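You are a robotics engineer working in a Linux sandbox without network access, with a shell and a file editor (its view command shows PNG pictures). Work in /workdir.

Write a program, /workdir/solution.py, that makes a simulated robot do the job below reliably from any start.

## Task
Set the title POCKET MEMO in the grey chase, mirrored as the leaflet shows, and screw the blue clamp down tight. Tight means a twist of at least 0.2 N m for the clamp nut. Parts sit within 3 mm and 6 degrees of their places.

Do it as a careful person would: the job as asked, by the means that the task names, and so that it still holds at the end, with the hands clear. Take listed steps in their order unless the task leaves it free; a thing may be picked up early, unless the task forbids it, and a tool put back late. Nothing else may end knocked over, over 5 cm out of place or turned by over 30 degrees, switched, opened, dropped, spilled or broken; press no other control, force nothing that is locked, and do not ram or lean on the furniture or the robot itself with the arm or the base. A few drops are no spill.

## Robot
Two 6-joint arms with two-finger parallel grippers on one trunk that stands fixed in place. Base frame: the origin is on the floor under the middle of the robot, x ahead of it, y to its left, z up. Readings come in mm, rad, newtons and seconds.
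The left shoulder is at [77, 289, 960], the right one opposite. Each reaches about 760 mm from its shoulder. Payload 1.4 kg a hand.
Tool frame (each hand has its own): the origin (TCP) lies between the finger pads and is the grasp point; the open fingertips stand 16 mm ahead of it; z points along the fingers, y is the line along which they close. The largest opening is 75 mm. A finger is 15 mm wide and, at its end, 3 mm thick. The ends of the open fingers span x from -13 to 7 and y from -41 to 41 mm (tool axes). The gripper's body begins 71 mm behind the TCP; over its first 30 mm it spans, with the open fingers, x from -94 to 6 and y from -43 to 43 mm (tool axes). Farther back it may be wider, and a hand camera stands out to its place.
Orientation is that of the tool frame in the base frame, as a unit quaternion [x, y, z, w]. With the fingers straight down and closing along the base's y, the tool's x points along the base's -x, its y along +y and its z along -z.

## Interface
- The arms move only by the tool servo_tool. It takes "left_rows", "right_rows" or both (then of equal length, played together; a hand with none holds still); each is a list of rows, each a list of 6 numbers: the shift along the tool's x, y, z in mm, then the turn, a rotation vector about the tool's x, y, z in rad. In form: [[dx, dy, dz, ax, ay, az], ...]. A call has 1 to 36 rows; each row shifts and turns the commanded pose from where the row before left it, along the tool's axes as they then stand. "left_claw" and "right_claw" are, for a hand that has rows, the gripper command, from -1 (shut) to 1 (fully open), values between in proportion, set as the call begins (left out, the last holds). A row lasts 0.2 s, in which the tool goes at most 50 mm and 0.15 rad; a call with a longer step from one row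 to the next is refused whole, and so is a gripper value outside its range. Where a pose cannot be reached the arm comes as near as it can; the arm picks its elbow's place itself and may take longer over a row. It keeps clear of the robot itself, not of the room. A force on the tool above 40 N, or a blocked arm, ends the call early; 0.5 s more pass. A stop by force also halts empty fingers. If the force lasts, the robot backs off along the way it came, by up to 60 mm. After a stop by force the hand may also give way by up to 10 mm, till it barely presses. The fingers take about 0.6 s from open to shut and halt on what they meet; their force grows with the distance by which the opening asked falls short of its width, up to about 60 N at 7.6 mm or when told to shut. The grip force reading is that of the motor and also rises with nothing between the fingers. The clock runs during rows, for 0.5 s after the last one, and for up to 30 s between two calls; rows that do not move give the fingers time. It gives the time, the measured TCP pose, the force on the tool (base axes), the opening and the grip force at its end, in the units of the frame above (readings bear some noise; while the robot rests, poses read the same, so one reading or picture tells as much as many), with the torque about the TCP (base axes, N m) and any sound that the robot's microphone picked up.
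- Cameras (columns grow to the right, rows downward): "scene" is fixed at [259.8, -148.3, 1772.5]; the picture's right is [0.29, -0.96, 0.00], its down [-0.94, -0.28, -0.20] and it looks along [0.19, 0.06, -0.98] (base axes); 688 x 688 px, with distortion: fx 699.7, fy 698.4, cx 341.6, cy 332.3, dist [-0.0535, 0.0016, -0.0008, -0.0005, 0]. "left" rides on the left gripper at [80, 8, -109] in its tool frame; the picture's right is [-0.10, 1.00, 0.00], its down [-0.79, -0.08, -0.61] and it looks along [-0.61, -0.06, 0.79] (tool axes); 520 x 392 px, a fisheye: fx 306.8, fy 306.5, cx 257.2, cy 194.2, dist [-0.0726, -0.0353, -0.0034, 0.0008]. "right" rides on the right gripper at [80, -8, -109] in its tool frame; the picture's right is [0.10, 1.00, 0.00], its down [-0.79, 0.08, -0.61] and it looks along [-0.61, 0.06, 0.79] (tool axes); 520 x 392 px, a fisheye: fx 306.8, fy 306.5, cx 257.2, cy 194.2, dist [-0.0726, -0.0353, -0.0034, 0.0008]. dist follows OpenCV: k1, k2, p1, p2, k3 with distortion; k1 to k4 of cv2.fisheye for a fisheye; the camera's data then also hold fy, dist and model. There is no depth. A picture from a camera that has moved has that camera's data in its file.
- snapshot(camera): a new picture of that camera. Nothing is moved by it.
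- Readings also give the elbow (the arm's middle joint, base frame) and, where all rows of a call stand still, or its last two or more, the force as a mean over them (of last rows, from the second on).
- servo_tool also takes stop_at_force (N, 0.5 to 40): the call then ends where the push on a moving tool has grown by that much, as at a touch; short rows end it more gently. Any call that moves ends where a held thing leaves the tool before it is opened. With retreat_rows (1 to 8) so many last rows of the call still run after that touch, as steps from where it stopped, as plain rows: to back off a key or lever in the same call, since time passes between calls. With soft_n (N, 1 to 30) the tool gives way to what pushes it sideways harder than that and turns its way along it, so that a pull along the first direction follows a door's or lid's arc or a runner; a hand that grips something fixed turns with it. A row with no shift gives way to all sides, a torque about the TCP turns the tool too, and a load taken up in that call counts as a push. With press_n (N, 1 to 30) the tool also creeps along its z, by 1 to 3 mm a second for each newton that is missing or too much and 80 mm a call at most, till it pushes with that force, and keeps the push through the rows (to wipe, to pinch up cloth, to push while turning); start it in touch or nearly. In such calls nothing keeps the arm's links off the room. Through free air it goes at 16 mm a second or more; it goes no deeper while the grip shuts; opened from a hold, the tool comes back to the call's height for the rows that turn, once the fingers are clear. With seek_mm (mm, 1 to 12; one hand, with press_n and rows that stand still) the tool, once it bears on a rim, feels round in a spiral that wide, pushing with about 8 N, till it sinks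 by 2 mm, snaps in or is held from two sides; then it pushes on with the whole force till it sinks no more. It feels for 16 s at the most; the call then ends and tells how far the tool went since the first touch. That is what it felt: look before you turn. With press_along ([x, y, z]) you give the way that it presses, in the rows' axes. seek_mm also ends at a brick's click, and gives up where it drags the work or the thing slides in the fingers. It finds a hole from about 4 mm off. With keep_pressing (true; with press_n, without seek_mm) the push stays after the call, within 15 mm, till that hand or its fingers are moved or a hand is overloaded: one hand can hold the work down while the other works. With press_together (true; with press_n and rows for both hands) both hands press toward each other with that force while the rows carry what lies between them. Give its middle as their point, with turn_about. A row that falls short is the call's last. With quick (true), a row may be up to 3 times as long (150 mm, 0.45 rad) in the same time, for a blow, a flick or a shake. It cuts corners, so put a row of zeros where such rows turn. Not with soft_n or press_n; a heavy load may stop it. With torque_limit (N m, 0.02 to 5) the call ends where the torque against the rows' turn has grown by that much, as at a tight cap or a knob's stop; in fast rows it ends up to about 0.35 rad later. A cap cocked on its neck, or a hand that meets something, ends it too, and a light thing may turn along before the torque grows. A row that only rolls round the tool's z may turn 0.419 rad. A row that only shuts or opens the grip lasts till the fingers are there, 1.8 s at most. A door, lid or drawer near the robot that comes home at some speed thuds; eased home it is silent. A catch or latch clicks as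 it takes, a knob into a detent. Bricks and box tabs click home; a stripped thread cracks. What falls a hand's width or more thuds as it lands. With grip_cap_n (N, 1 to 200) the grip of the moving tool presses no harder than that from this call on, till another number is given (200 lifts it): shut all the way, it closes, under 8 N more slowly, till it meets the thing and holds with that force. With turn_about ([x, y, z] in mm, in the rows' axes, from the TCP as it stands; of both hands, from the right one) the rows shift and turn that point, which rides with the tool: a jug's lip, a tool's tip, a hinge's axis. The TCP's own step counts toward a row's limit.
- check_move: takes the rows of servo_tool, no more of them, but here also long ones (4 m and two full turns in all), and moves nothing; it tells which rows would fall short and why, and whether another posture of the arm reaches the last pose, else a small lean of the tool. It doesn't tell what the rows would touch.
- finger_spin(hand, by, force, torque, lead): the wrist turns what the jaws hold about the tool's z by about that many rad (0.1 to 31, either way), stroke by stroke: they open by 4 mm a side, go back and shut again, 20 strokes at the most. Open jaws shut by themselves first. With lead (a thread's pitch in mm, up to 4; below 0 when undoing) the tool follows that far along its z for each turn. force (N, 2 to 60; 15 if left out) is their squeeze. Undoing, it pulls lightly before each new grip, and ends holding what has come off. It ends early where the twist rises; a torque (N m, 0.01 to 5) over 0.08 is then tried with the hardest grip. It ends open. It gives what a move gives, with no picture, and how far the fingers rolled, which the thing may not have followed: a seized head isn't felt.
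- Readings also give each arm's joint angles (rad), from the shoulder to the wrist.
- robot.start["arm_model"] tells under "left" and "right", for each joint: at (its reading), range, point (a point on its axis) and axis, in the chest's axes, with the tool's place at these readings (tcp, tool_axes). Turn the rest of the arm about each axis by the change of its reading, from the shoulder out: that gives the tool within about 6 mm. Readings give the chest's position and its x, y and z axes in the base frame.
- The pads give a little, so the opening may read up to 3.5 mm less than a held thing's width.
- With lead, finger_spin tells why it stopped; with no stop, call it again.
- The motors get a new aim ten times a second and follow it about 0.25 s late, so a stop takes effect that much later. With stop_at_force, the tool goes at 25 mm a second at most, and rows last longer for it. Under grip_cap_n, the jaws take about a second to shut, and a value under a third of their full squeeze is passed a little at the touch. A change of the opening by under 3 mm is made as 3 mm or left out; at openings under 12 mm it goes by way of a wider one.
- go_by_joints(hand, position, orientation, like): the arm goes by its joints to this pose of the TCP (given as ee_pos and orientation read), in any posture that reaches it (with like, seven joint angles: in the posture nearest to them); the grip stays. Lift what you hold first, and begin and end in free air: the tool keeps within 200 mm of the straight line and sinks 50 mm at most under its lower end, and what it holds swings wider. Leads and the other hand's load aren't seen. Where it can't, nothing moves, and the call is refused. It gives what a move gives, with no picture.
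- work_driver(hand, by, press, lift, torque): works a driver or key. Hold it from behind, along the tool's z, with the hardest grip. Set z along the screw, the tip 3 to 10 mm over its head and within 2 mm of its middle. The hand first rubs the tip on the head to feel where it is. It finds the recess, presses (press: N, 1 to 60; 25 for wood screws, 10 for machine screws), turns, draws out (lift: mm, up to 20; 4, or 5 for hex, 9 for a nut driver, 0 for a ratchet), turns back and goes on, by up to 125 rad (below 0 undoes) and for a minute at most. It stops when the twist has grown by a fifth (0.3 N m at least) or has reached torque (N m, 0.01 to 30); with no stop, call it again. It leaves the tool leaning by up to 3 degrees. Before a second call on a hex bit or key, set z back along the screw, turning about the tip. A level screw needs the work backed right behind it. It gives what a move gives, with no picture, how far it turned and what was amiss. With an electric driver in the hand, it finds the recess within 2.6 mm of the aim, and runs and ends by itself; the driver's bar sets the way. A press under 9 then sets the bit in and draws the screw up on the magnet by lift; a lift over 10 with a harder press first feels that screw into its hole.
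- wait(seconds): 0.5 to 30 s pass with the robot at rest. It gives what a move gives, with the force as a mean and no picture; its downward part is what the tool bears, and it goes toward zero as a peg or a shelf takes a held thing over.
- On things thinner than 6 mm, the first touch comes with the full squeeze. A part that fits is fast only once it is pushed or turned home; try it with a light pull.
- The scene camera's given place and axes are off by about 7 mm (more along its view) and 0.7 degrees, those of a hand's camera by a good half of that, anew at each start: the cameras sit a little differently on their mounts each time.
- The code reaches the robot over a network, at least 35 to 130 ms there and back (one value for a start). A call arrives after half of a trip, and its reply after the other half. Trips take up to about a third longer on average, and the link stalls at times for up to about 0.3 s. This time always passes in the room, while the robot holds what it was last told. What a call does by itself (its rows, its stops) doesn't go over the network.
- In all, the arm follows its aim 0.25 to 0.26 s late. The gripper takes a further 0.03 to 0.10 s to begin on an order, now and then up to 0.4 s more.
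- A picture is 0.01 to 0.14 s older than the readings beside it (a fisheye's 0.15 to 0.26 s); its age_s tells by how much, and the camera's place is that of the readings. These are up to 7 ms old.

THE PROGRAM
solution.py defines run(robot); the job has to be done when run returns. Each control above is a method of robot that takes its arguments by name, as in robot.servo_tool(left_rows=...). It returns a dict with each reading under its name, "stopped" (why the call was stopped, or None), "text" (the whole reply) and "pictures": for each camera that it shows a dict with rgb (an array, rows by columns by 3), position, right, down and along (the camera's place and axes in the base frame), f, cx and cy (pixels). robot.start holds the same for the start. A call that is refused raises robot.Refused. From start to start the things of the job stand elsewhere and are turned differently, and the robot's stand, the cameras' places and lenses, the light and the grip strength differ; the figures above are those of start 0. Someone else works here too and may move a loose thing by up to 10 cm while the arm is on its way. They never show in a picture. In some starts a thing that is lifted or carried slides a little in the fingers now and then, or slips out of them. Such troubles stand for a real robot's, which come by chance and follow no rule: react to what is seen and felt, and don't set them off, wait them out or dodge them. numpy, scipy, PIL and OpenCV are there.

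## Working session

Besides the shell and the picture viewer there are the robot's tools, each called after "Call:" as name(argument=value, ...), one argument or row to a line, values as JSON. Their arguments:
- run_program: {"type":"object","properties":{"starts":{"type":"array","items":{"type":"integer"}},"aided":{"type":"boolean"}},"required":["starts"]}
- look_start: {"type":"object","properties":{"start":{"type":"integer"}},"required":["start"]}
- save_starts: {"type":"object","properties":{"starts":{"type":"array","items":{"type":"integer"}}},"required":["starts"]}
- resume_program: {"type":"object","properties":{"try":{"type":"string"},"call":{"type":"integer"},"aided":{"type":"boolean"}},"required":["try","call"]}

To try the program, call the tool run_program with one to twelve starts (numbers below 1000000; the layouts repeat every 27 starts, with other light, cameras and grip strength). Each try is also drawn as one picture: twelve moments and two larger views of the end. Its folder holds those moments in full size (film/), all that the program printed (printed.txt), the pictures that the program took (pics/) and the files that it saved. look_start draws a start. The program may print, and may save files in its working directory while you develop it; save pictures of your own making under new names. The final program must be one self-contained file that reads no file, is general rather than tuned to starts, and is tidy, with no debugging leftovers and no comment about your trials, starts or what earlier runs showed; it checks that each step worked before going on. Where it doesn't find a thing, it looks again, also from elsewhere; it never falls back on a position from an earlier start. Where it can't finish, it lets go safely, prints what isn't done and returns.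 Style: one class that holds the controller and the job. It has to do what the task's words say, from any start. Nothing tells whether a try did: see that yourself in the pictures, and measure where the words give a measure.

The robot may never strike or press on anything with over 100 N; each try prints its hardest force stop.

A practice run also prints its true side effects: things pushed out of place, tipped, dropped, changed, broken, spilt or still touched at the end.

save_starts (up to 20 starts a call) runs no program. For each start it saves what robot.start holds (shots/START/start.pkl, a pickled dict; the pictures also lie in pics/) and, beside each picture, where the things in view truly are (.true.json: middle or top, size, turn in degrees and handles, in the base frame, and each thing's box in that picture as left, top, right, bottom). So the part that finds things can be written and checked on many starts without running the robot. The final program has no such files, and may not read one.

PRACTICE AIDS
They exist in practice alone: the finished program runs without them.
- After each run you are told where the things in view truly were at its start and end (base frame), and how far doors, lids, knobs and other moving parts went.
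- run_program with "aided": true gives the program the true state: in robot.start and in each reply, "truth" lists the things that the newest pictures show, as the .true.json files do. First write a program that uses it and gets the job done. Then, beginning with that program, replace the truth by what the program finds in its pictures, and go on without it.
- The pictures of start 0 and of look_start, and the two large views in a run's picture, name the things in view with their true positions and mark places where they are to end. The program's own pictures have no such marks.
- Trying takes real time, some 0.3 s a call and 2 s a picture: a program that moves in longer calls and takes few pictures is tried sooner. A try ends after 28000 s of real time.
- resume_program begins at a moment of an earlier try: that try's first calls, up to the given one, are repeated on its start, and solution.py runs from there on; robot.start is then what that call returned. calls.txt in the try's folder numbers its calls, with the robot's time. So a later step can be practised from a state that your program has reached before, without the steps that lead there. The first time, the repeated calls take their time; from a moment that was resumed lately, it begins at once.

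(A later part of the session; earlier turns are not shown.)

```bash
cd /workdir/dev; wc -l p*.py tail.py; cat build.sh; cat p0.py
```

```text
   291 p0.py
   235 p1.py
   143 p2.py
   275 p3.py
   222 p4.py
   730 p5.py
     5 prep.py
    83 tail.py
  1984 total
#!/bin/bash
# build.sh [extra.py] : development build; build.sh final : the clean program
cd /workdir/dev
if [ "$1" = final ]; then cat p0.py p1.py p2.py p3.py p4.py p5.py > ../solution.py; else cat p0.py p1.py p2.py p3.py p4.py p5.py tail.py $1 > ../solution.py; fi
python3 -m py_compile ../solution.py && wc -l ../solution.py
"""Sets the title POCKET MEMO in the chase and screws the clamp down.

Lengths are in mm, angles in rad, poses are 4 x 4 matrices in the base frame.
"""
from types import SimpleNamespace as Record

import cv2
import numpy as np
from numpy import pi, radians
from numpy.linalg import inv, norm
from scipy import ndimage
from scipy.spatial.transform import Rotation

# ---------------------------------------------------------------- geometry

X, Y, Z = np.eye(3)


def rot(vector):
    """Rotation matrices of one or many rotation vectors."""
    vector = np.asarray(vector, float)
    return Rotation.from_rotvec(vector.reshape(-1, 3)).as_matrix().reshape(vector.shape + (3,))


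def about(axis, angle):
    return rot(np.multiply.outer(angle, axis))


def frame(R=np.eye(3), p=(0, 0, 0)):
    p = np.asarray(p, float)
    T = np.zeros(np.broadcast_shapes(R.shape[:-2], p.shape[:-1]) + (4, 4))
    T[..., :3, :3], T[..., :3, 3], T[..., 3, 3] = R, p, 1
    return T


def carry(T, points):
    """Points of a frame, given in its parent; many frames give many sets of points."""
    return np.asarray(points) @ np.swapaxes(T[..., :3, :3], -1, -2) + (T[..., None, :3, 3] if T.ndim > 2 else T[:3, 3])


def nudged(T, step):
    """The pose shifted, and turned about its own origin, along the parent's axes."""
    step = np.asarray(step, float)
    return frame(rot(step[..., 3:]) @ T[..., :3, :3], T[..., :3, 3] + step[..., :3])


def between(A, B):
    """The step that nudges A to B."""
    R = B[..., :3, :3] @ np.swapaxes(A[..., :3, :3], -1, -2)
    turn = Rotation.from_matrix(R.reshape(-1, 3, 3)).as_rotvec().reshape(R.shape[:-1])
    return np.concatenate([B[..., :3, 3] - A[..., :3, 3], turn], -1)


def shifted(T, shift):
    return frame(T[..., :3, :3], T[..., :3, 3] + shift)


def heading(vector):
    return np.arctan2(vector[..., 1], vector[..., 0])


def wrapped(angle, period=2 * pi):
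    return (angle + period / 2) % period - period / 2


def grid(*axes):
    return np.stack(np.meshgrid(*axes, indexing='ij'), -1).astype(float)


def span(half, step):
    return np.arange(-round(half / step), round(half / step) + 1) * step


# ---------------------------------------------------------------- the arms

SIDE = {'left': 1, 'right': -1}
SHOULDER = {hand: np.array([60., 300 * side, 960]) for hand, side in SIDE.items()}
UPPER_ARM, FOREARM, ELBOW_BEND, WRIST, TCP = 264, 252.24, .2401, 74, np.array([44, 0, 166.25])
DOWN = np.diag([-1., 1, -1])
LOWEST = np.array([-2.5, -1.53, .27, -1.53, -1.53, -2.055])
HIGHEST = np.array([2.5, 2.05, 3.05, 1.53, 1.53, 2.055])
STIFFNESS = np.array([80, 80, 80, 10, 10, 10]) * 1e3    # N mm / rad
FRICTION = np.array([6, 22, 16, 10, 8, 10]) * 1e-3      # how far a joint trails its command
LAG = np.array([0, 0, 0, .45, .45, .45])                # rows by which the wrist follows later than the arm
PLAY = np.array([2.2, 0, 0, 0, 1.8, 2.8]) * 1e-3        # lost at each change of direction, unseen by the readings
SLACK = np.array([1.6, 1.5, 1.2, 2.7, 1.7, 2.2]) * 1e-3  # what remains unknown of a joint in any one posture


def wrist_place(q):
    """The wrist from the shoulder, for the joints: swing, shoulder, elbow, wrist pitch, wrist yaw, roll."""
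    angles = np.cumsum(q[..., 1:4], -1) - (0, ELBOW_BEND, 0)
    out, up = 20 + np.sin(angles) @ (UPPER_ARM, FOREARM, WRIST), np.cos(angles) @ (UPPER_ARM, FOREARM, WRIST)
    return np.stack([out * np.cos(q[..., 0]), out * np.sin(q[..., 0]), up], -1)


def forward(hand, q):
    R = about(Z, q[..., 0]) @ about(Y, q[..., 1:4].sum(-1) - pi) @ about(X, q[..., 4]) @ about(Z, q[..., 5]) @ DOWN
    return frame(R, SHOULDER[hand] + wrist_place(q) + R @ TCP)


def inverse(hand, T):
    """Joints for a tool pose; out of reach the elbow comes out beyond its limit."""
    R = T[..., :3, :3]
    wrist = T[..., :3, 3] - R @ TCP - SHOULDER[hand]
    swing = heading(wrist)
    M = about(Z, -swing) @ R @ DOWN
    tilt = pi + np.arctan2(M[..., 0, 2], M[..., 2, 2])
    out = norm(wrist[..., :2], axis=-1) - 20 - WRIST * np.sin(tilt)
    up = wrist[..., 2] - WRIST * np.cos(tilt)
    cosine = (out ** 2 + up ** 2 - UPPER_ARM ** 2 - FOREARM ** 2) / (2 * UPPER_ARM * FOREARM)
    bend = np.arccos(np.clip(cosine, -1, 1))
    shoulder = np.arctan2(out, up) - np.arctan2(FOREARM * np.sin(bend), UPPER_ARM + FOREARM * np.cos(bend))
    elbow = bend + ELBOW_BEND - np.maximum(cosine - 1, 0)
    return np.stack([swing, shoulder, elbow, tilt - shoulder - elbow, -np.arcsin(np.clip(M[..., 1, 2], -1, 1)),
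                     np.arctan2(M[..., 1, 0], M[..., 1, 1])], -1)


def leeway(q):
    """How far the joints stay from their limits, the elbow from straight and the wrist from the trunk."""
    bend = q[..., 2] - ELBOW_BEND
    return np.minimum.reduce([np.minimum(q - LOWEST, HIGHEST - q)[..., [0, 1, 3, 4, 5]].min(-1),
                              .3 * bend * np.maximum(bend, .3) - .1 * (bend < 0), (wrist_place(q)[..., 0] - 147) / 400])


def drag(q):
    """How the joints' friction grows with the weight that they bear."""
    return np.array([1, norm(wrist_place(q)[:2]) / 400, 1, 1 + abs(np.sin(q[1:4].sum())), 1, 1])


def jacobian(hand, q):
    return between(forward(hand, q), forward(hand, q + 1e-4 * np.eye(6))).T / 1e-4


def tool_axes(yaw, pitch=0.):
    """Fingers down, the camera behind them as seen along yaw; pitch swings the fingertips ahead."""
    return about(Z, yaw) @ about(Y, -np.asarray(pitch)) @ DOWN


# ---------------------------------------------------------------- the parts

TABLE, BOARD = 740., 8.
DEPTH, TYPE_HEIGHT, RELIEF, STROKE, CAP = 17., 23., 1.9, 2.6, 6.5
NICK = -6.    # the height of the groove in the side that a letter's foot points to, from its middle
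WIDTH = dict(P=12, O=14, C=13, K=13, E=12, T=12, M=16, R=12, F=11, spacer=9)


def arc(x, y, radius, start, end):
    return [(x + radius * np.cos(a), y + radius * np.sin(a)) for a in radians(np.linspace(start, end, 17))]


GLYPHS = dict(  # half width and strokes of the mirrored faces
    P=(5.3, [[(4, -7), (4, 7)], [(4, 5.2)] + arc(-1.05, 2.25, 2.95, 90, 270) + [(4, -.7)]]),
    O=(6.5, [arc(0, 0, 5.2, 0, 360)]),
    C=(5.6, [arc(-.9, 0, 5.2, -125, 125)]),
    K=(6.2, [[(4.8, -7), (4.8, 7)], [(3.8, -1.3), (-5, 7)], [(.5, 1), (-5.6, -7)]]),
    E=(5.15, [[(3.85, -7), (3.85, 7)], [(4, 5.2), (-6, 5.2)], [(4, 0), (-2.9, 0)], [(4, -5.2), (-6, -5.2)]]),
    T=(5.5, [[(0, -7), (0, 5)], [(-6, 5.2), (6, 5.2)]]),
    M=(7.3, [[(-6, -7), (-6, 7)], [(6, -7), (6, 7)], [(-5.6, 7), (0, -3.2), (5.6, 7)]]),
    R=(5.5, [[(4.2, -7), (4.2, 7)], [(4, 5.2)] + arc(-1.25, 2.25, 2.95, 90, 270) + [(4, -.7)],
             [(-.6, -1), (-4.6, -7)]]),
    F=(4.85, [[(3.55, -7), (3.55, 7)], [(4, 5.2), (-6, 5.2)], [(4, -.2), (-2.7, -.2)]]))


def glyph_image(letter, scale=10):
    """The glyph on a 24 mm square, indexed by x and y."""
    half, strokes = GLYPHS[letter]
    image = np.zeros((24 * scale + 1,) * 2, np.uint8)
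    for stroke in strokes:
        corners = np.round((np.array(stroke)[:, ::-1] + 12) * scale).astype(np.int32)
        cv2.polylines(image, [corners], False, 1, round(STROKE * scale) - 1)
    return image * (abs(grid(*[span(12, 1 / scale)] * 2)) <= (half, CAP)).all(-1).astype(np.float32)


def glyph_bank(yaws):
    """Sample points, and for each letter and yaw the weights and the normalised pattern there."""
    points = grid(span(10, 1), span(10, 1), [0]).reshape(-1, 3)
    points = points[norm(points, axis=1) < 10.1]
    local = (points @ about(Z, yaws))[..., :2]
    weights, patterns = [], []
    for letter in GLYPHS:
        image = cv2.GaussianBlur(glyph_image(letter), (0, 0), 7)
        pattern = ndimage.map_coordinates(image, np.moveaxis((local + 12) * 10, -1, 0), order=1)
        weight = np.clip((np.array([WIDTH[letter], DEPTH]) / 2 + .3 - abs(local)).min(-1), .04, 1)
        weight /= weight.sum(1, keepdims=True)
        pattern -= (weight * pattern).sum(1, keepdims=True)
        weights.append(weight)
        patterns.append(weight * pattern / np.sqrt((weight * pattern ** 2).sum(1, keepdims=True)))
    return Record(points=points, yaws=yaws, weights=np.float32(weights), patterns=np.float32(patterns))


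BANK = glyph_bank(radians(np.arange(0, 360, 7.5)))


def glyph_match(samples):
    """Correlation and contrast of sampled brightness with every letter at every yaw."""
    weights, patterns = (a.reshape(-1, a.shape[-1]).T for a in (BANK.weights, BANK.patterns))
    samples = samples - samples.mean(-1, keepdims=True)
    spread = np.sqrt(np.maximum(samples ** 2 @ weights - (samples @ weights) ** 2, 0) + 4)
    shape = samples.shape[:-1] + BANK.weights.shape[:2]
    return (samples @ patterns / spread).reshape(shape), spread.reshape(shape)


# ---------------------------------------------------------------- pictures

FINGER = np.array([[5.5, 2.5, 16], [-8, 2.5, 16], [6.5, 7, -13], [-28, 7, -13], [6.5, 23, -51], [-62, 23, -51],
                   [6.5, 23, -70], [-94, 23, -70]])    # outer corners of a finger's cross sections
CORNER, CELLS = np.array([170., -640.]), (600, 1280)   # the mapped part of the table, 1 mm a cell


def lens(view, angle):
    k, square = view.dist, angle * angle
    return angle * (1 + square * (k[0] + square * (k[1] + square * (k[2] + square * k[3]))))


def project(view, points, T=None):
    """Pixels of points given in the base frame, or in the frame T."""
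    points = carry(inv(view.pose) if T is None else inv(view.pose) @ T, points)
    radius = np.hypot(points[..., 0], points[..., 1]) + 1e-9
    scale = lens(view, np.minimum(np.arctan2(radius, points[..., 2]), 1.25)) / radius
    return points[..., :2] * scale[..., None] * view.focal + view.centre


def sample(image, pixels, border=cv2.BORDER_REPLICATE):
    places = np.float32(pixels).reshape(-1, pixels.shape[-2], 2)
    return cv2.remap(image, places, None, cv2.INTER_LINEAR, borderMode=border).reshape(pixels.shape[:-1] + image.shape[2:])


def clear(view, pixels):
    """Whether these pixels show the room, not the fingers or the picture's rim."""
    return sample(view.free, pixels, cv2.BORDER_CONSTANT) > .5


def free_pixels(view, tool, opening, margin):
    """Mask of what the hand leaves open; tool is the tool's pose in the base frame."""
    rows, columns = view.rgb.shape[:2]
    hidden = np.zeros((rows, columns), np.uint8)
    for side in (1, -1):
        for i in (0, 2, 4):
            outer = FINGER[i:i + 4]
            corners = (np.vstack([outer, outer * (1, 0, 1)]) + Y * opening / 2) * (1, side, 1)
            cv2.fillConvexPoly(hidden, cv2.convexHull(np.int32(project(view, corners, tool).round())), 1)
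    hidden[int(view.centre[1] + .26 * view.focal[1]):] = 1
    hidden = cv2.dilate(hidden, cv2.getStructuringElement(cv2.MORPH_ELLIPSE, (2 * margin + 1,) * 2))
    inside = norm((grid(range(rows), range(columns))[..., ::-1] - view.centre) / view.focal, axis=-1) < .86
    return np.float32(np.pad((inside & (hidden == 0))[2:-2, 2:-2], 2))


def hide(view, thing):
    """Leaves a part out of all further fits in the view."""
    for box in SHAPES[thing.kind].boxes:
        outer = project(view, corners(box + [[-1.5], [1.5]]), thing.pose)
        cv2.fillConvexPoly(view.free, cv2.convexHull(np.int32(outer.round())), 0)
    view.field = None


def from_above(view, height):
    """The picture laid flat on a level plane, and how many pixels fall on a mm there."""
    points = grid(*[CORNER[i] + np.arange(1.5, CELLS[i], 4) for i in (0, 1)], [height])[:, :, 0]
    ray = view.pose[:3, 3] - points
    detail = view.focal[0] * ray[..., 2] / (ray ** 2).sum(-1)
    pixels, detail = (cv2.resize(np.float32(a), CELLS[::-1]) for a in (project(view, points), detail))
    return sample(view.rgb, pixels), detail * clear(view, pixels)


def peaks(image, gap, least, most):
    """Cells of the strongest local maxima."""
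    cells = np.argwhere((image > least) & (image >= cv2.dilate(image, np.ones((gap, gap)))))
    return cells[np.argsort(-image[tuple(cells.T)])[:most]]


def read_letters(view, height):
    """The glyphs that face up at about this height, each as its letter, its pose from the camera and a score."""
    picture, detail = from_above(view, height)
    red = np.float32(picture[..., 0])
    strokes = cv2.morphologyEx(cv2.GaussianBlur(red, (0, 0), .6), cv2.MORPH_TOPHAT, np.ones((5, 5)))
    gaps = cv2.morphologyEx(cv2.GaussianBlur(red, (0, 0), .6), cv2.MORPH_BLACKHAT, np.ones((9, 9)))
    usable = cv2.erode(detail, np.ones((13, 13))) > .5
    busy = np.sqrt(cv2.GaussianBlur(strokes, (0, 0), 4) * cv2.GaussianBlur(gaps, (0, 0), 4)) * usable
    found = []
    offsets = grid(span(4, 1), span(4, 1)).reshape(-1, 2)
    for cell in peaks(busy, 11, 5, 40):
        scores, _ = glyph_match(sample(red, (cell + offsets[:, None] + BANK.points[:, :2])[..., ::-1]))
        if scores.max() < .55:
            continue
        cells = cell + offsets[scores.max((1, 2)).argmax()] + offsets / 4
        scores, spread = glyph_match(sample(red, (cells[:, None] + BANK.points[:, :2])[..., ::-1]))
        best = place, letter, yaw = np.unravel_index(scores.argmax(), scores.shape)
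        if scores[best] > .7 and spread[best] > 8:
            pose = frame(about(Z, BANK.yaws[yaw]), [*(CORNER + cells[place]), height])
            found.append(Record(kind=list(GLYPHS)[letter], local=inv(view.pose) @ pose, score=scores[best], view=view))
    return found
```

```bash
cd /workdir/dev; cat p4.py; cat tplan.py
```

```text
# ---------------------------------------------------------------- planning grips

MARGINS = (1, 3, 6, 10)                 # sideways room that a hand may be left
PITCHES = radians([-39, 45])            # beyond these the hand's body or camera meets the table
HOVER = 38.                             # how far above its goal a hand stops to look
SOFTEST = 5.8                           # mm / N; in a softer posture the chase's weight blocks the arm
HANDLES = dict(clamp=CLAMP[0], chase=np.array([[-3.4, -6.35, 0], [19.4, 6.35, RAIL]]))


def handle(kind):
    """The box by which a part is gripped."""
    return HANDLES.get(kind, SHAPES[kind].bounds)


def twins(thing):
    """The turns that leave a part as it is."""
    flips = rot(pi * np.array([0 * Z, Z, X, Y]))
    if thing.kind == 'nut':
        return frame((about(Z, radians(np.arange(0, 360, 15)))[:, None] @ flips[::2]).reshape(-1, 3, 3))
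    return frame(flips[:4 if thing.kind == 'spacer' else 2 if thing.kind == 'O' and abs(thing.nick) < 1 else 1])


def levelled(pose):
    """The pose laid on its nearest face."""
    R = pose[..., :3, :3]
    axis = abs(R[..., 2:, :]).argmax(-1)[..., None]
    up = np.take_along_axis(R * np.sign(R[..., 2:, :]), axis, -1)[..., 0]
    turn = np.cross(up, Z)
    return nudged(pose, np.concatenate([0 * turn, turn / np.sinc(np.arccos(np.minimum(up[..., 2:], 1)) / pi)], -1))


def relief(ground, things):
    """The heights to clear, widened by each of the margins."""
    height = np.float32(ground.height)
    for thing in things:
        for box in SHAPES[thing.kind].boxes if thing.kind in HANDLES else [handle(thing.kind)]:
            np.maximum(height, carry(thing.pose, corners(box))[:, 2].max() - TABLE, out=height, where=footprint(thing.pose, box))
    return np.stack([cv2.dilate(height, disc(margin)) for margin in MARGINS], -1) + TABLE


def hand_points(opening, width):
    """Points on the hand's outside, and on the way that its fingers close."""
    points = []
    for z in (16, 11, 5, -3, -13, -22, -31, -41, -51, -61, -70):
        (flat, thick, _), (flare, _, _) = ([np.interp(-z, -side[:, 2], column) for column in side.T]
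                                           for side in (FINGER[::2], FINGER[1::2]))
        across = [width / 2, opening / 2, opening / 2 + thick]
        points.append(grid(np.linspace(flare, flat, int((flat - flare) / 8) + 2), np.r_[across, np.negative(across)], [z]))
    points += [grid(np.arange(-96, 10, 8), span(48, 8), [-69]), grid([-97], span(48, 8), [-85, -101, -130]),
               grid([64, 80, 97], span(24, 8), [-92, -109, -126])]
    return np.vstack([part.reshape(-1, 3) for part in points])


def room(heights, poses, points):
    """For each pose of these points, how many of the margins they keep."""
    points = carry(poses, points)
    return (points[..., 2:] > lookup(heights, points) + 1).all(-2).sum(-1)


def reach(arm, poses):
    """The leeway that the arm has at the poses and above them."""
    return np.minimum(leeway(solve(arm, poses)), leeway(solve(arm, shifted(poses, HOVER * Z))))


def unease(leeways, rooms):
    """The cost of working near the joints' limits or near other things."""
    return np.where(leeways > .03, .1 / np.maximum(leeways, .03), np.inf) + np.array([np.inf, 3, 1, .3, 0])[rooms]


def grip_pose(kind, pose, yaw, pitch, depth, ahead=0.):
    """The tool's pose that has the fingertips this deep below the top of the part's handle."""
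    box, R = handle(kind), tool_axes(yaw, pitch)
    place = carry(pose, box.mean(0) + 2.5 * Z * (abs(pose[2, 2]) < .7)) - R[..., 2] * 11 - (R[..., 0].T * ahead).T
    place[..., 2] = extent(kind, pose)[1] - depth - (R[..., 2, :] @ (FINGER[:2] * (1, 0, 1)).T).min(-1)
    return frame(R, place)


def setting_grip(kind):
    """The tool's pose on a part for setting it: over its hole, or above the rails and just behind its leading face."""
    width, _, height = np.ptp(SHAPES[kind].bounds, axis=0)
    if kind == 'clamp':
        return shifted(grip_pose(kind, np.eye(4), pi, 0, height + .5), X * (HOLE[0] - CLAMP[0, :, 0].mean()))
    if kind == 'nut':
        return grip_pose(kind, np.eye(4), pi, 0, height - 3)
    return grip_pose(kind, np.eye(4), pi, 0, height - RAIL - .7, max(9 - width / 2, 1))


def setting_width(kind):
    return np.ptp(SHAPES[kind].boxes[-1, :, 1]) if kind == 'clamp' else np.ptp(SHAPES[kind].bounds[:, 1])


def setting_grips(arm, thing, poses, heights):
    """For each upright pose of a part, its best grip for setting and the cost of that."""
    width, poses = setting_width(thing.kind), poses[:, None] @ twins(thing)
    tools = levelled(poses) @ setting_grip(thing.kind)
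    leeways = np.where(poses[..., 2, 2] > .985, reach(arm, tools), 0)
    rooms = np.zeros(leeways.shape, int)
    rooms[leeways > .03] = room(heights, shifted(tools[leeways > .03], 3 * Z * (thing.kind == 'clamp')), hand_points(width + 16, width))
    costs = unease(leeways, rooms)
    best = np.arange(len(poses)), costs.argmin(1)
    return tools[best], costs[best]


def grips(arm, thing, heights):
    """The best way for the arm to take the part from each side, with the pitch that would then right it."""
    found, box, upright = [], handle(thing.kind), twins(thing)
    sides = [(pose, 1) for pose in thing.pose @ upright if pose[2, 2] > 0] if thing.kind == 'nut' else [
        (max(thing.pose @ upright, key=lambda pose: pose[2, 2]), axis) for axis in range(3)]
    for pose, axis in sides:
        if abs(pose[2, axis]) > (.1 if thing.kind == 'nut' else .3) or (thing.kind == 'chase' and axis != 1):
            continue
        width, height = np.ptp(box[:, axis]), abs(pose[2, :3]) @ np.ptp(box, axis=0)
        for closing in [pose[:3, axis]] if thing.kind == 'nut' else [pose[:3, axis], -pose[:3, axis]]:
            yaw = heading(np.cross(closing, Z))
            twists = [0] if thing.kind in ('nut', 'chase') else [0, -12, 12, -24, 24]
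            twist, pitch, depth, ahead = grid(radians(twists), np.linspace(*PITCHES, 15),
                                              np.linspace(min(height - 2.5, 13), 6.5, 3), [0, -3, 3]).reshape(-1, 4).T
            tools = grip_pose(thing.kind, pose, yaw + twist, pitch, depth, ahead)
            leeways, costs, openings = reach(arm, tools), np.full(len(tools), np.inf), np.zeros(len(tools))
            near = np.flatnonzero(leeways > .03)
            for extra in (13,) if thing.kind == 'chase' else (22, 15, 9):
                cost = unease(leeways[near], room(heights, tools[near], hand_points(width + extra, width))) + (22 - extra) / 8
                openings[near[cost < costs[near]]] = width + extra
                costs[near] = np.minimum(costs[near], cost)
            costs += pitch ** 2 + 20 * twist ** 2 + 15 / depth + abs(ahead) / 3
            ends = [pose, pose @ upright[2]] if thing.kind == 'spacer' and pose[2, 2] < .7 else [pose]
            rightings = [-np.arctan2(closing @ np.cross(end[:3, 2], Z), end[2, 2]) for end in ends if axis != 2]
            rightings = [turn for one in rightings for turn in ((pi / 2, -pi / 2) if abs(one) > 2.4 else (one,))]
            for righting in rightings + [0] * int(pose[2, 2] < .7):
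                left = abs(np.clip(pitch + righting, *PITCHES) - pitch - righting)
                total = costs + np.where(left < radians(13), 30 * left ** 2, np.inf)
                best = total.argmin()
                if np.isfinite(total[best]):
                    square = grip_pose(thing.kind, pose, yaw, pitch[best], depth[best], ahead[best])
                    found.append(Record(arm=arm, tool=tools[best], opening=openings[best], width=width, cost=total[best],
                                        carried=inv(square) @ thing.pose, pitch=np.clip(pitch[best] + righting, *PITCHES)))
    return sorted(found, key=lambda grip: grip.cost)


def free_spots(kind, ground, heights, keep_out, near, count):
    """Roomy places on the bare table, the nearest first."""
    free = ground.bare & ~keep_out & (heights[..., 0] <= TABLE)
    gap = cv2.distanceTransform(np.uint8(np.pad(free[1:], ((1, 0), (0, 0)))), cv2.DIST_L2, 5)
    spots = grid(np.arange(240, 640, 28), span(448, 28), [TABLE]).reshape(-1, 3)
    spots = spots[lookup(gap, spots) > norm(SHAPES[kind].high) + 14]
    costs = norm(spots[:, :2] - near, axis=1) / 100 + 60 / lookup(gap, spots)
    return spots[np.argsort(costs)[:count]], np.sort(costs)[:count]


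def set_down(grip, thing, spots, heights, setter):
    """The best place to put a part that is held so: ready for the setter's grip, or else as near to that as may be."""
    places, place_costs = (np.repeat(values, 15, 0) for values in spots)
    yaws = heading(places - SHOULDER[grip.arm.hand]) + np.tile(np.linspace(-2.1, 2.1, 15), len(spots[0]))
    tools = frame(tool_axes(yaws, grip.pitch))
    poses = tools @ grip.carried
    shifts = places - poses[:, :3, 3]
    shifts[:, 2] = TABLE - extent(thing.kind, poses[0])[0]
    tools, poses = shifted(tools, shifts), levelled(shifted(poses, shifts))
    leeways = reach(grip.arm, tools)
    near = np.flatnonzero(leeways > .06)
    if not len(near):
        return None
    tools, poses = tools[near], poses[near]
    rooms = room(heights, tools, hand_points(grip.width + 12, grip.width))
    costs = place_costs[near] + unease(leeways[near], rooms) + 15 * ((poses[0] @ twins(thing))[:, 2, 2].max() < .7)
    costs += np.minimum(2 * setting_grips(setter, thing, poses, heights)[1], 9)
    best = costs.argmin()
    return Record(tool=tools[best], pose=poses[best], cost=costs[best]) if np.isfinite(costs[best]) else None


# ---------------------------------------------------------------- planning the chase's place

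def seats():
    """The parts with their poses in the chase, in the leaflet's order."""
    for y, row in ((SLOT, 'POCKET'), (-SLOT, ['spacer', *'MEMO', 'spacer'])):
        for kind, end in zip(row, WALL - np.cumsum([WIDTH[kind] for kind in row])):
            yield kind, frame(p=(end + WIDTH[kind] / 2, y, SHAPES[kind].high[2]))
    yield 'clamp', frame(p=(STUD[0] - HOLE[0], 0, SHAPES['clamp'].high[2]))
    yield 'nut', frame(p=(*STUD[:2], np.ptp(CLAMP[1, :, 2]) + NUT_HEIGHT / 2))


def awkwardness(arm, poses):
    """How ill the arm works at a chase that lies so; it does best with the end wall facing its shoulder."""
    out = poses[..., :3, 3] - SHOULDER[arm.hand]
    askew = wrapped(heading(-poses[..., :3, 0]) - heading(out))
    return (askew / .35) ** 2 + (np.maximum(abs(norm(out[..., :2], axis=-1) - 345) - 25, 0) / 20) ** 2


def sites(arms, ground, pieces):
    """Places for the chase on the bare table, each with its cost and the pieces that stand in the way."""
    body = grid(span(95, 9.5), span(48, 9.6), [0]).reshape(-1, 3)
    for arm in arms:
        for swing, out, askew in grid(radians(np.arange(-25, 66, 5)), np.arange(310, 391, 20), span(1.5, .25)).reshape(-1, 3):
            swing *= -SIDE[arm.hand]
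            place = SHOULDER[arm.hand] + about(Z, swing) @ (out, 0, 0)
            pose = frame(about(Z, swing + askew + pi), [*place[:2], TABLE + FLOOR])
            if lookup(ground.bare, carry(pose, body)).all():
                blockers = [piece for piece in pieces if (abs(carry(inv(pose), piece.pose[:3, 3])[:2])
                                                          < CHASE[0, 1, :2] + norm(SHAPES[piece.kind].high[:2]) + 14).all()]
                yield Record(pose=pose, blockers=blockers, cost=awkwardness(arm, pose) + 1.5 * len(blockers))


def softness(arm, q):
    """How many mm a newton of load pulls the tool off its command."""
    slopes = jacobian(arm.hand, q)
    return norm(slopes[:3] @ (slopes[2] / STIFFNESS))


def haul(grip, chase, site, heights):
    """The tool's poses that carry the chase to the site clear of all, and how high that is; None if none do."""
    step = between(chase.pose, site.pose)
    body = grid(span(90, 9), span(43, 8.6), [0]).reshape(-1, 3)
    for turn in (step[5], step[5] - np.sign(step[5]) * 2 * pi):
        poses = nudged(levelled(chase.pose), np.linspace(0, 1, 25)[:, None] * np.r_[step[:2], 0, 0, 0, turn])
        lift = lookup(heights[..., -1], carry(poses, body)).max() - TABLE + 20
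        tools = poses @ inv(levelled(chase.pose)) @ grip.tool
        path = solve(grip.arm, shifted(tools, lift * Z))
        if min(leeway(path).min(), reach(grip.arm, tools[-1])) > .05 and max(softness(grip.arm, q) for q in path[::6]) < SOFTEST:
            return Record(tools=tools, lift=lift, cost=lift / 20 + norm(step[:2]) / 150 + abs(turn) / 3)
    return None
"""plans the whole job on surveyed layouts, with perfect execution"""
from rv import *
import time
class Dry(Typesetter):
    def __init__(s,things,ground,arms):
        s.things,s.ground,s.arms,s.chase,s.surveys,s.todo,s.out=things,ground,arms,things[0],1,list(seats()),[]
        ground.chase=s.chase
        for a in arms: a.held=None
    def pick(s,g,t): a=g.arm;a.held,a.carried,a.grip,a.width=t,g.carried,g,g.width;s.out.append('%s%s%s'%(t.kind[:2],g.arm.hand[0],'%.0f'%g.cost if hasattr(g,'cost') else '!'))
    def put(s,a,tool): a.held.pose=rested(a.held.kind,levelled(tool@a.carried),[TABLE]);a.held=None
    def carry_chase(s,g,w):
        s.chase.pose=w.tools[-1]@g.carried;s.out.append('CHASE%s(soft %.1f lift %d)'%(g.arm.hand[0],softness(g.arm,solve(g.arm,w.tools[0])),w.lift))
    def find_nick(s,t): t.nick=1;return True
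    def identify(s,t): t.kind=next(k for k in 'POCKETM' if sum(x.kind==k for x in s.things)<STOCK[k]);s.out.append('id')
    def go(s):
        s.site_chase()
        for kind,seat in s.todo:
            t=s.fetch(kind);t.seat=seat;t.pose=s.chase.pose@seat;s.setter.held=None
def layouts():
    out={}
    for f in sorted(glob.glob('/workdir/runs/0*/log.pkl')):
        n=int(f.split('start')[1].split('/')[0])%27
        if int(f[14:17])>=16:
            L=pickle.load(open(f,'rb'));S=[l for l in L if l[0]=='survey']
            if S: out[n]=S[0][3],Record(**{k:np.float32(x) if getattr(x,'dtype',0)==np.float16 else x for k,x in vars(S[0][4]).items()}),S[0][5]
    for f in sorted(glob.glob('/workdir/runs/0*/ov.pkl')):
        n=int(f.split('start')[1].split('/')[0])%27
        if n not in out:
            V,T,tr,_=pickle.load(open(f,'rb'));s=Dry.__new__(Dry);s.things,s.chase,s.phantoms=[],None,[];s.find_all(V,[])
            out[n]=s.things,s.ground,[Record(hand=a.hand,errors=a.errors) for a in {v.arm.hand:v.arm for v in V}.values()]
    pickle.dump(out,open('plans.pkl','wb'))
if __name__=='__main__':
    if 'new' in sys.argv: layouts()
    for n,l in sorted(pickle.load(open('plans.pkl','rb')).items()):
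        if any(a.isdigit() for a in sys.argv) and str(n) not in sys.argv: continue
        d=Dry(*l);t=time.time()
        try: d.go()
        except RuntimeError as e: d.out.append('FAIL '+str(e))
        print(n,len(d.things),'%.0fs'%(time.time()-t),' '.join(d.out),flush=True)
```

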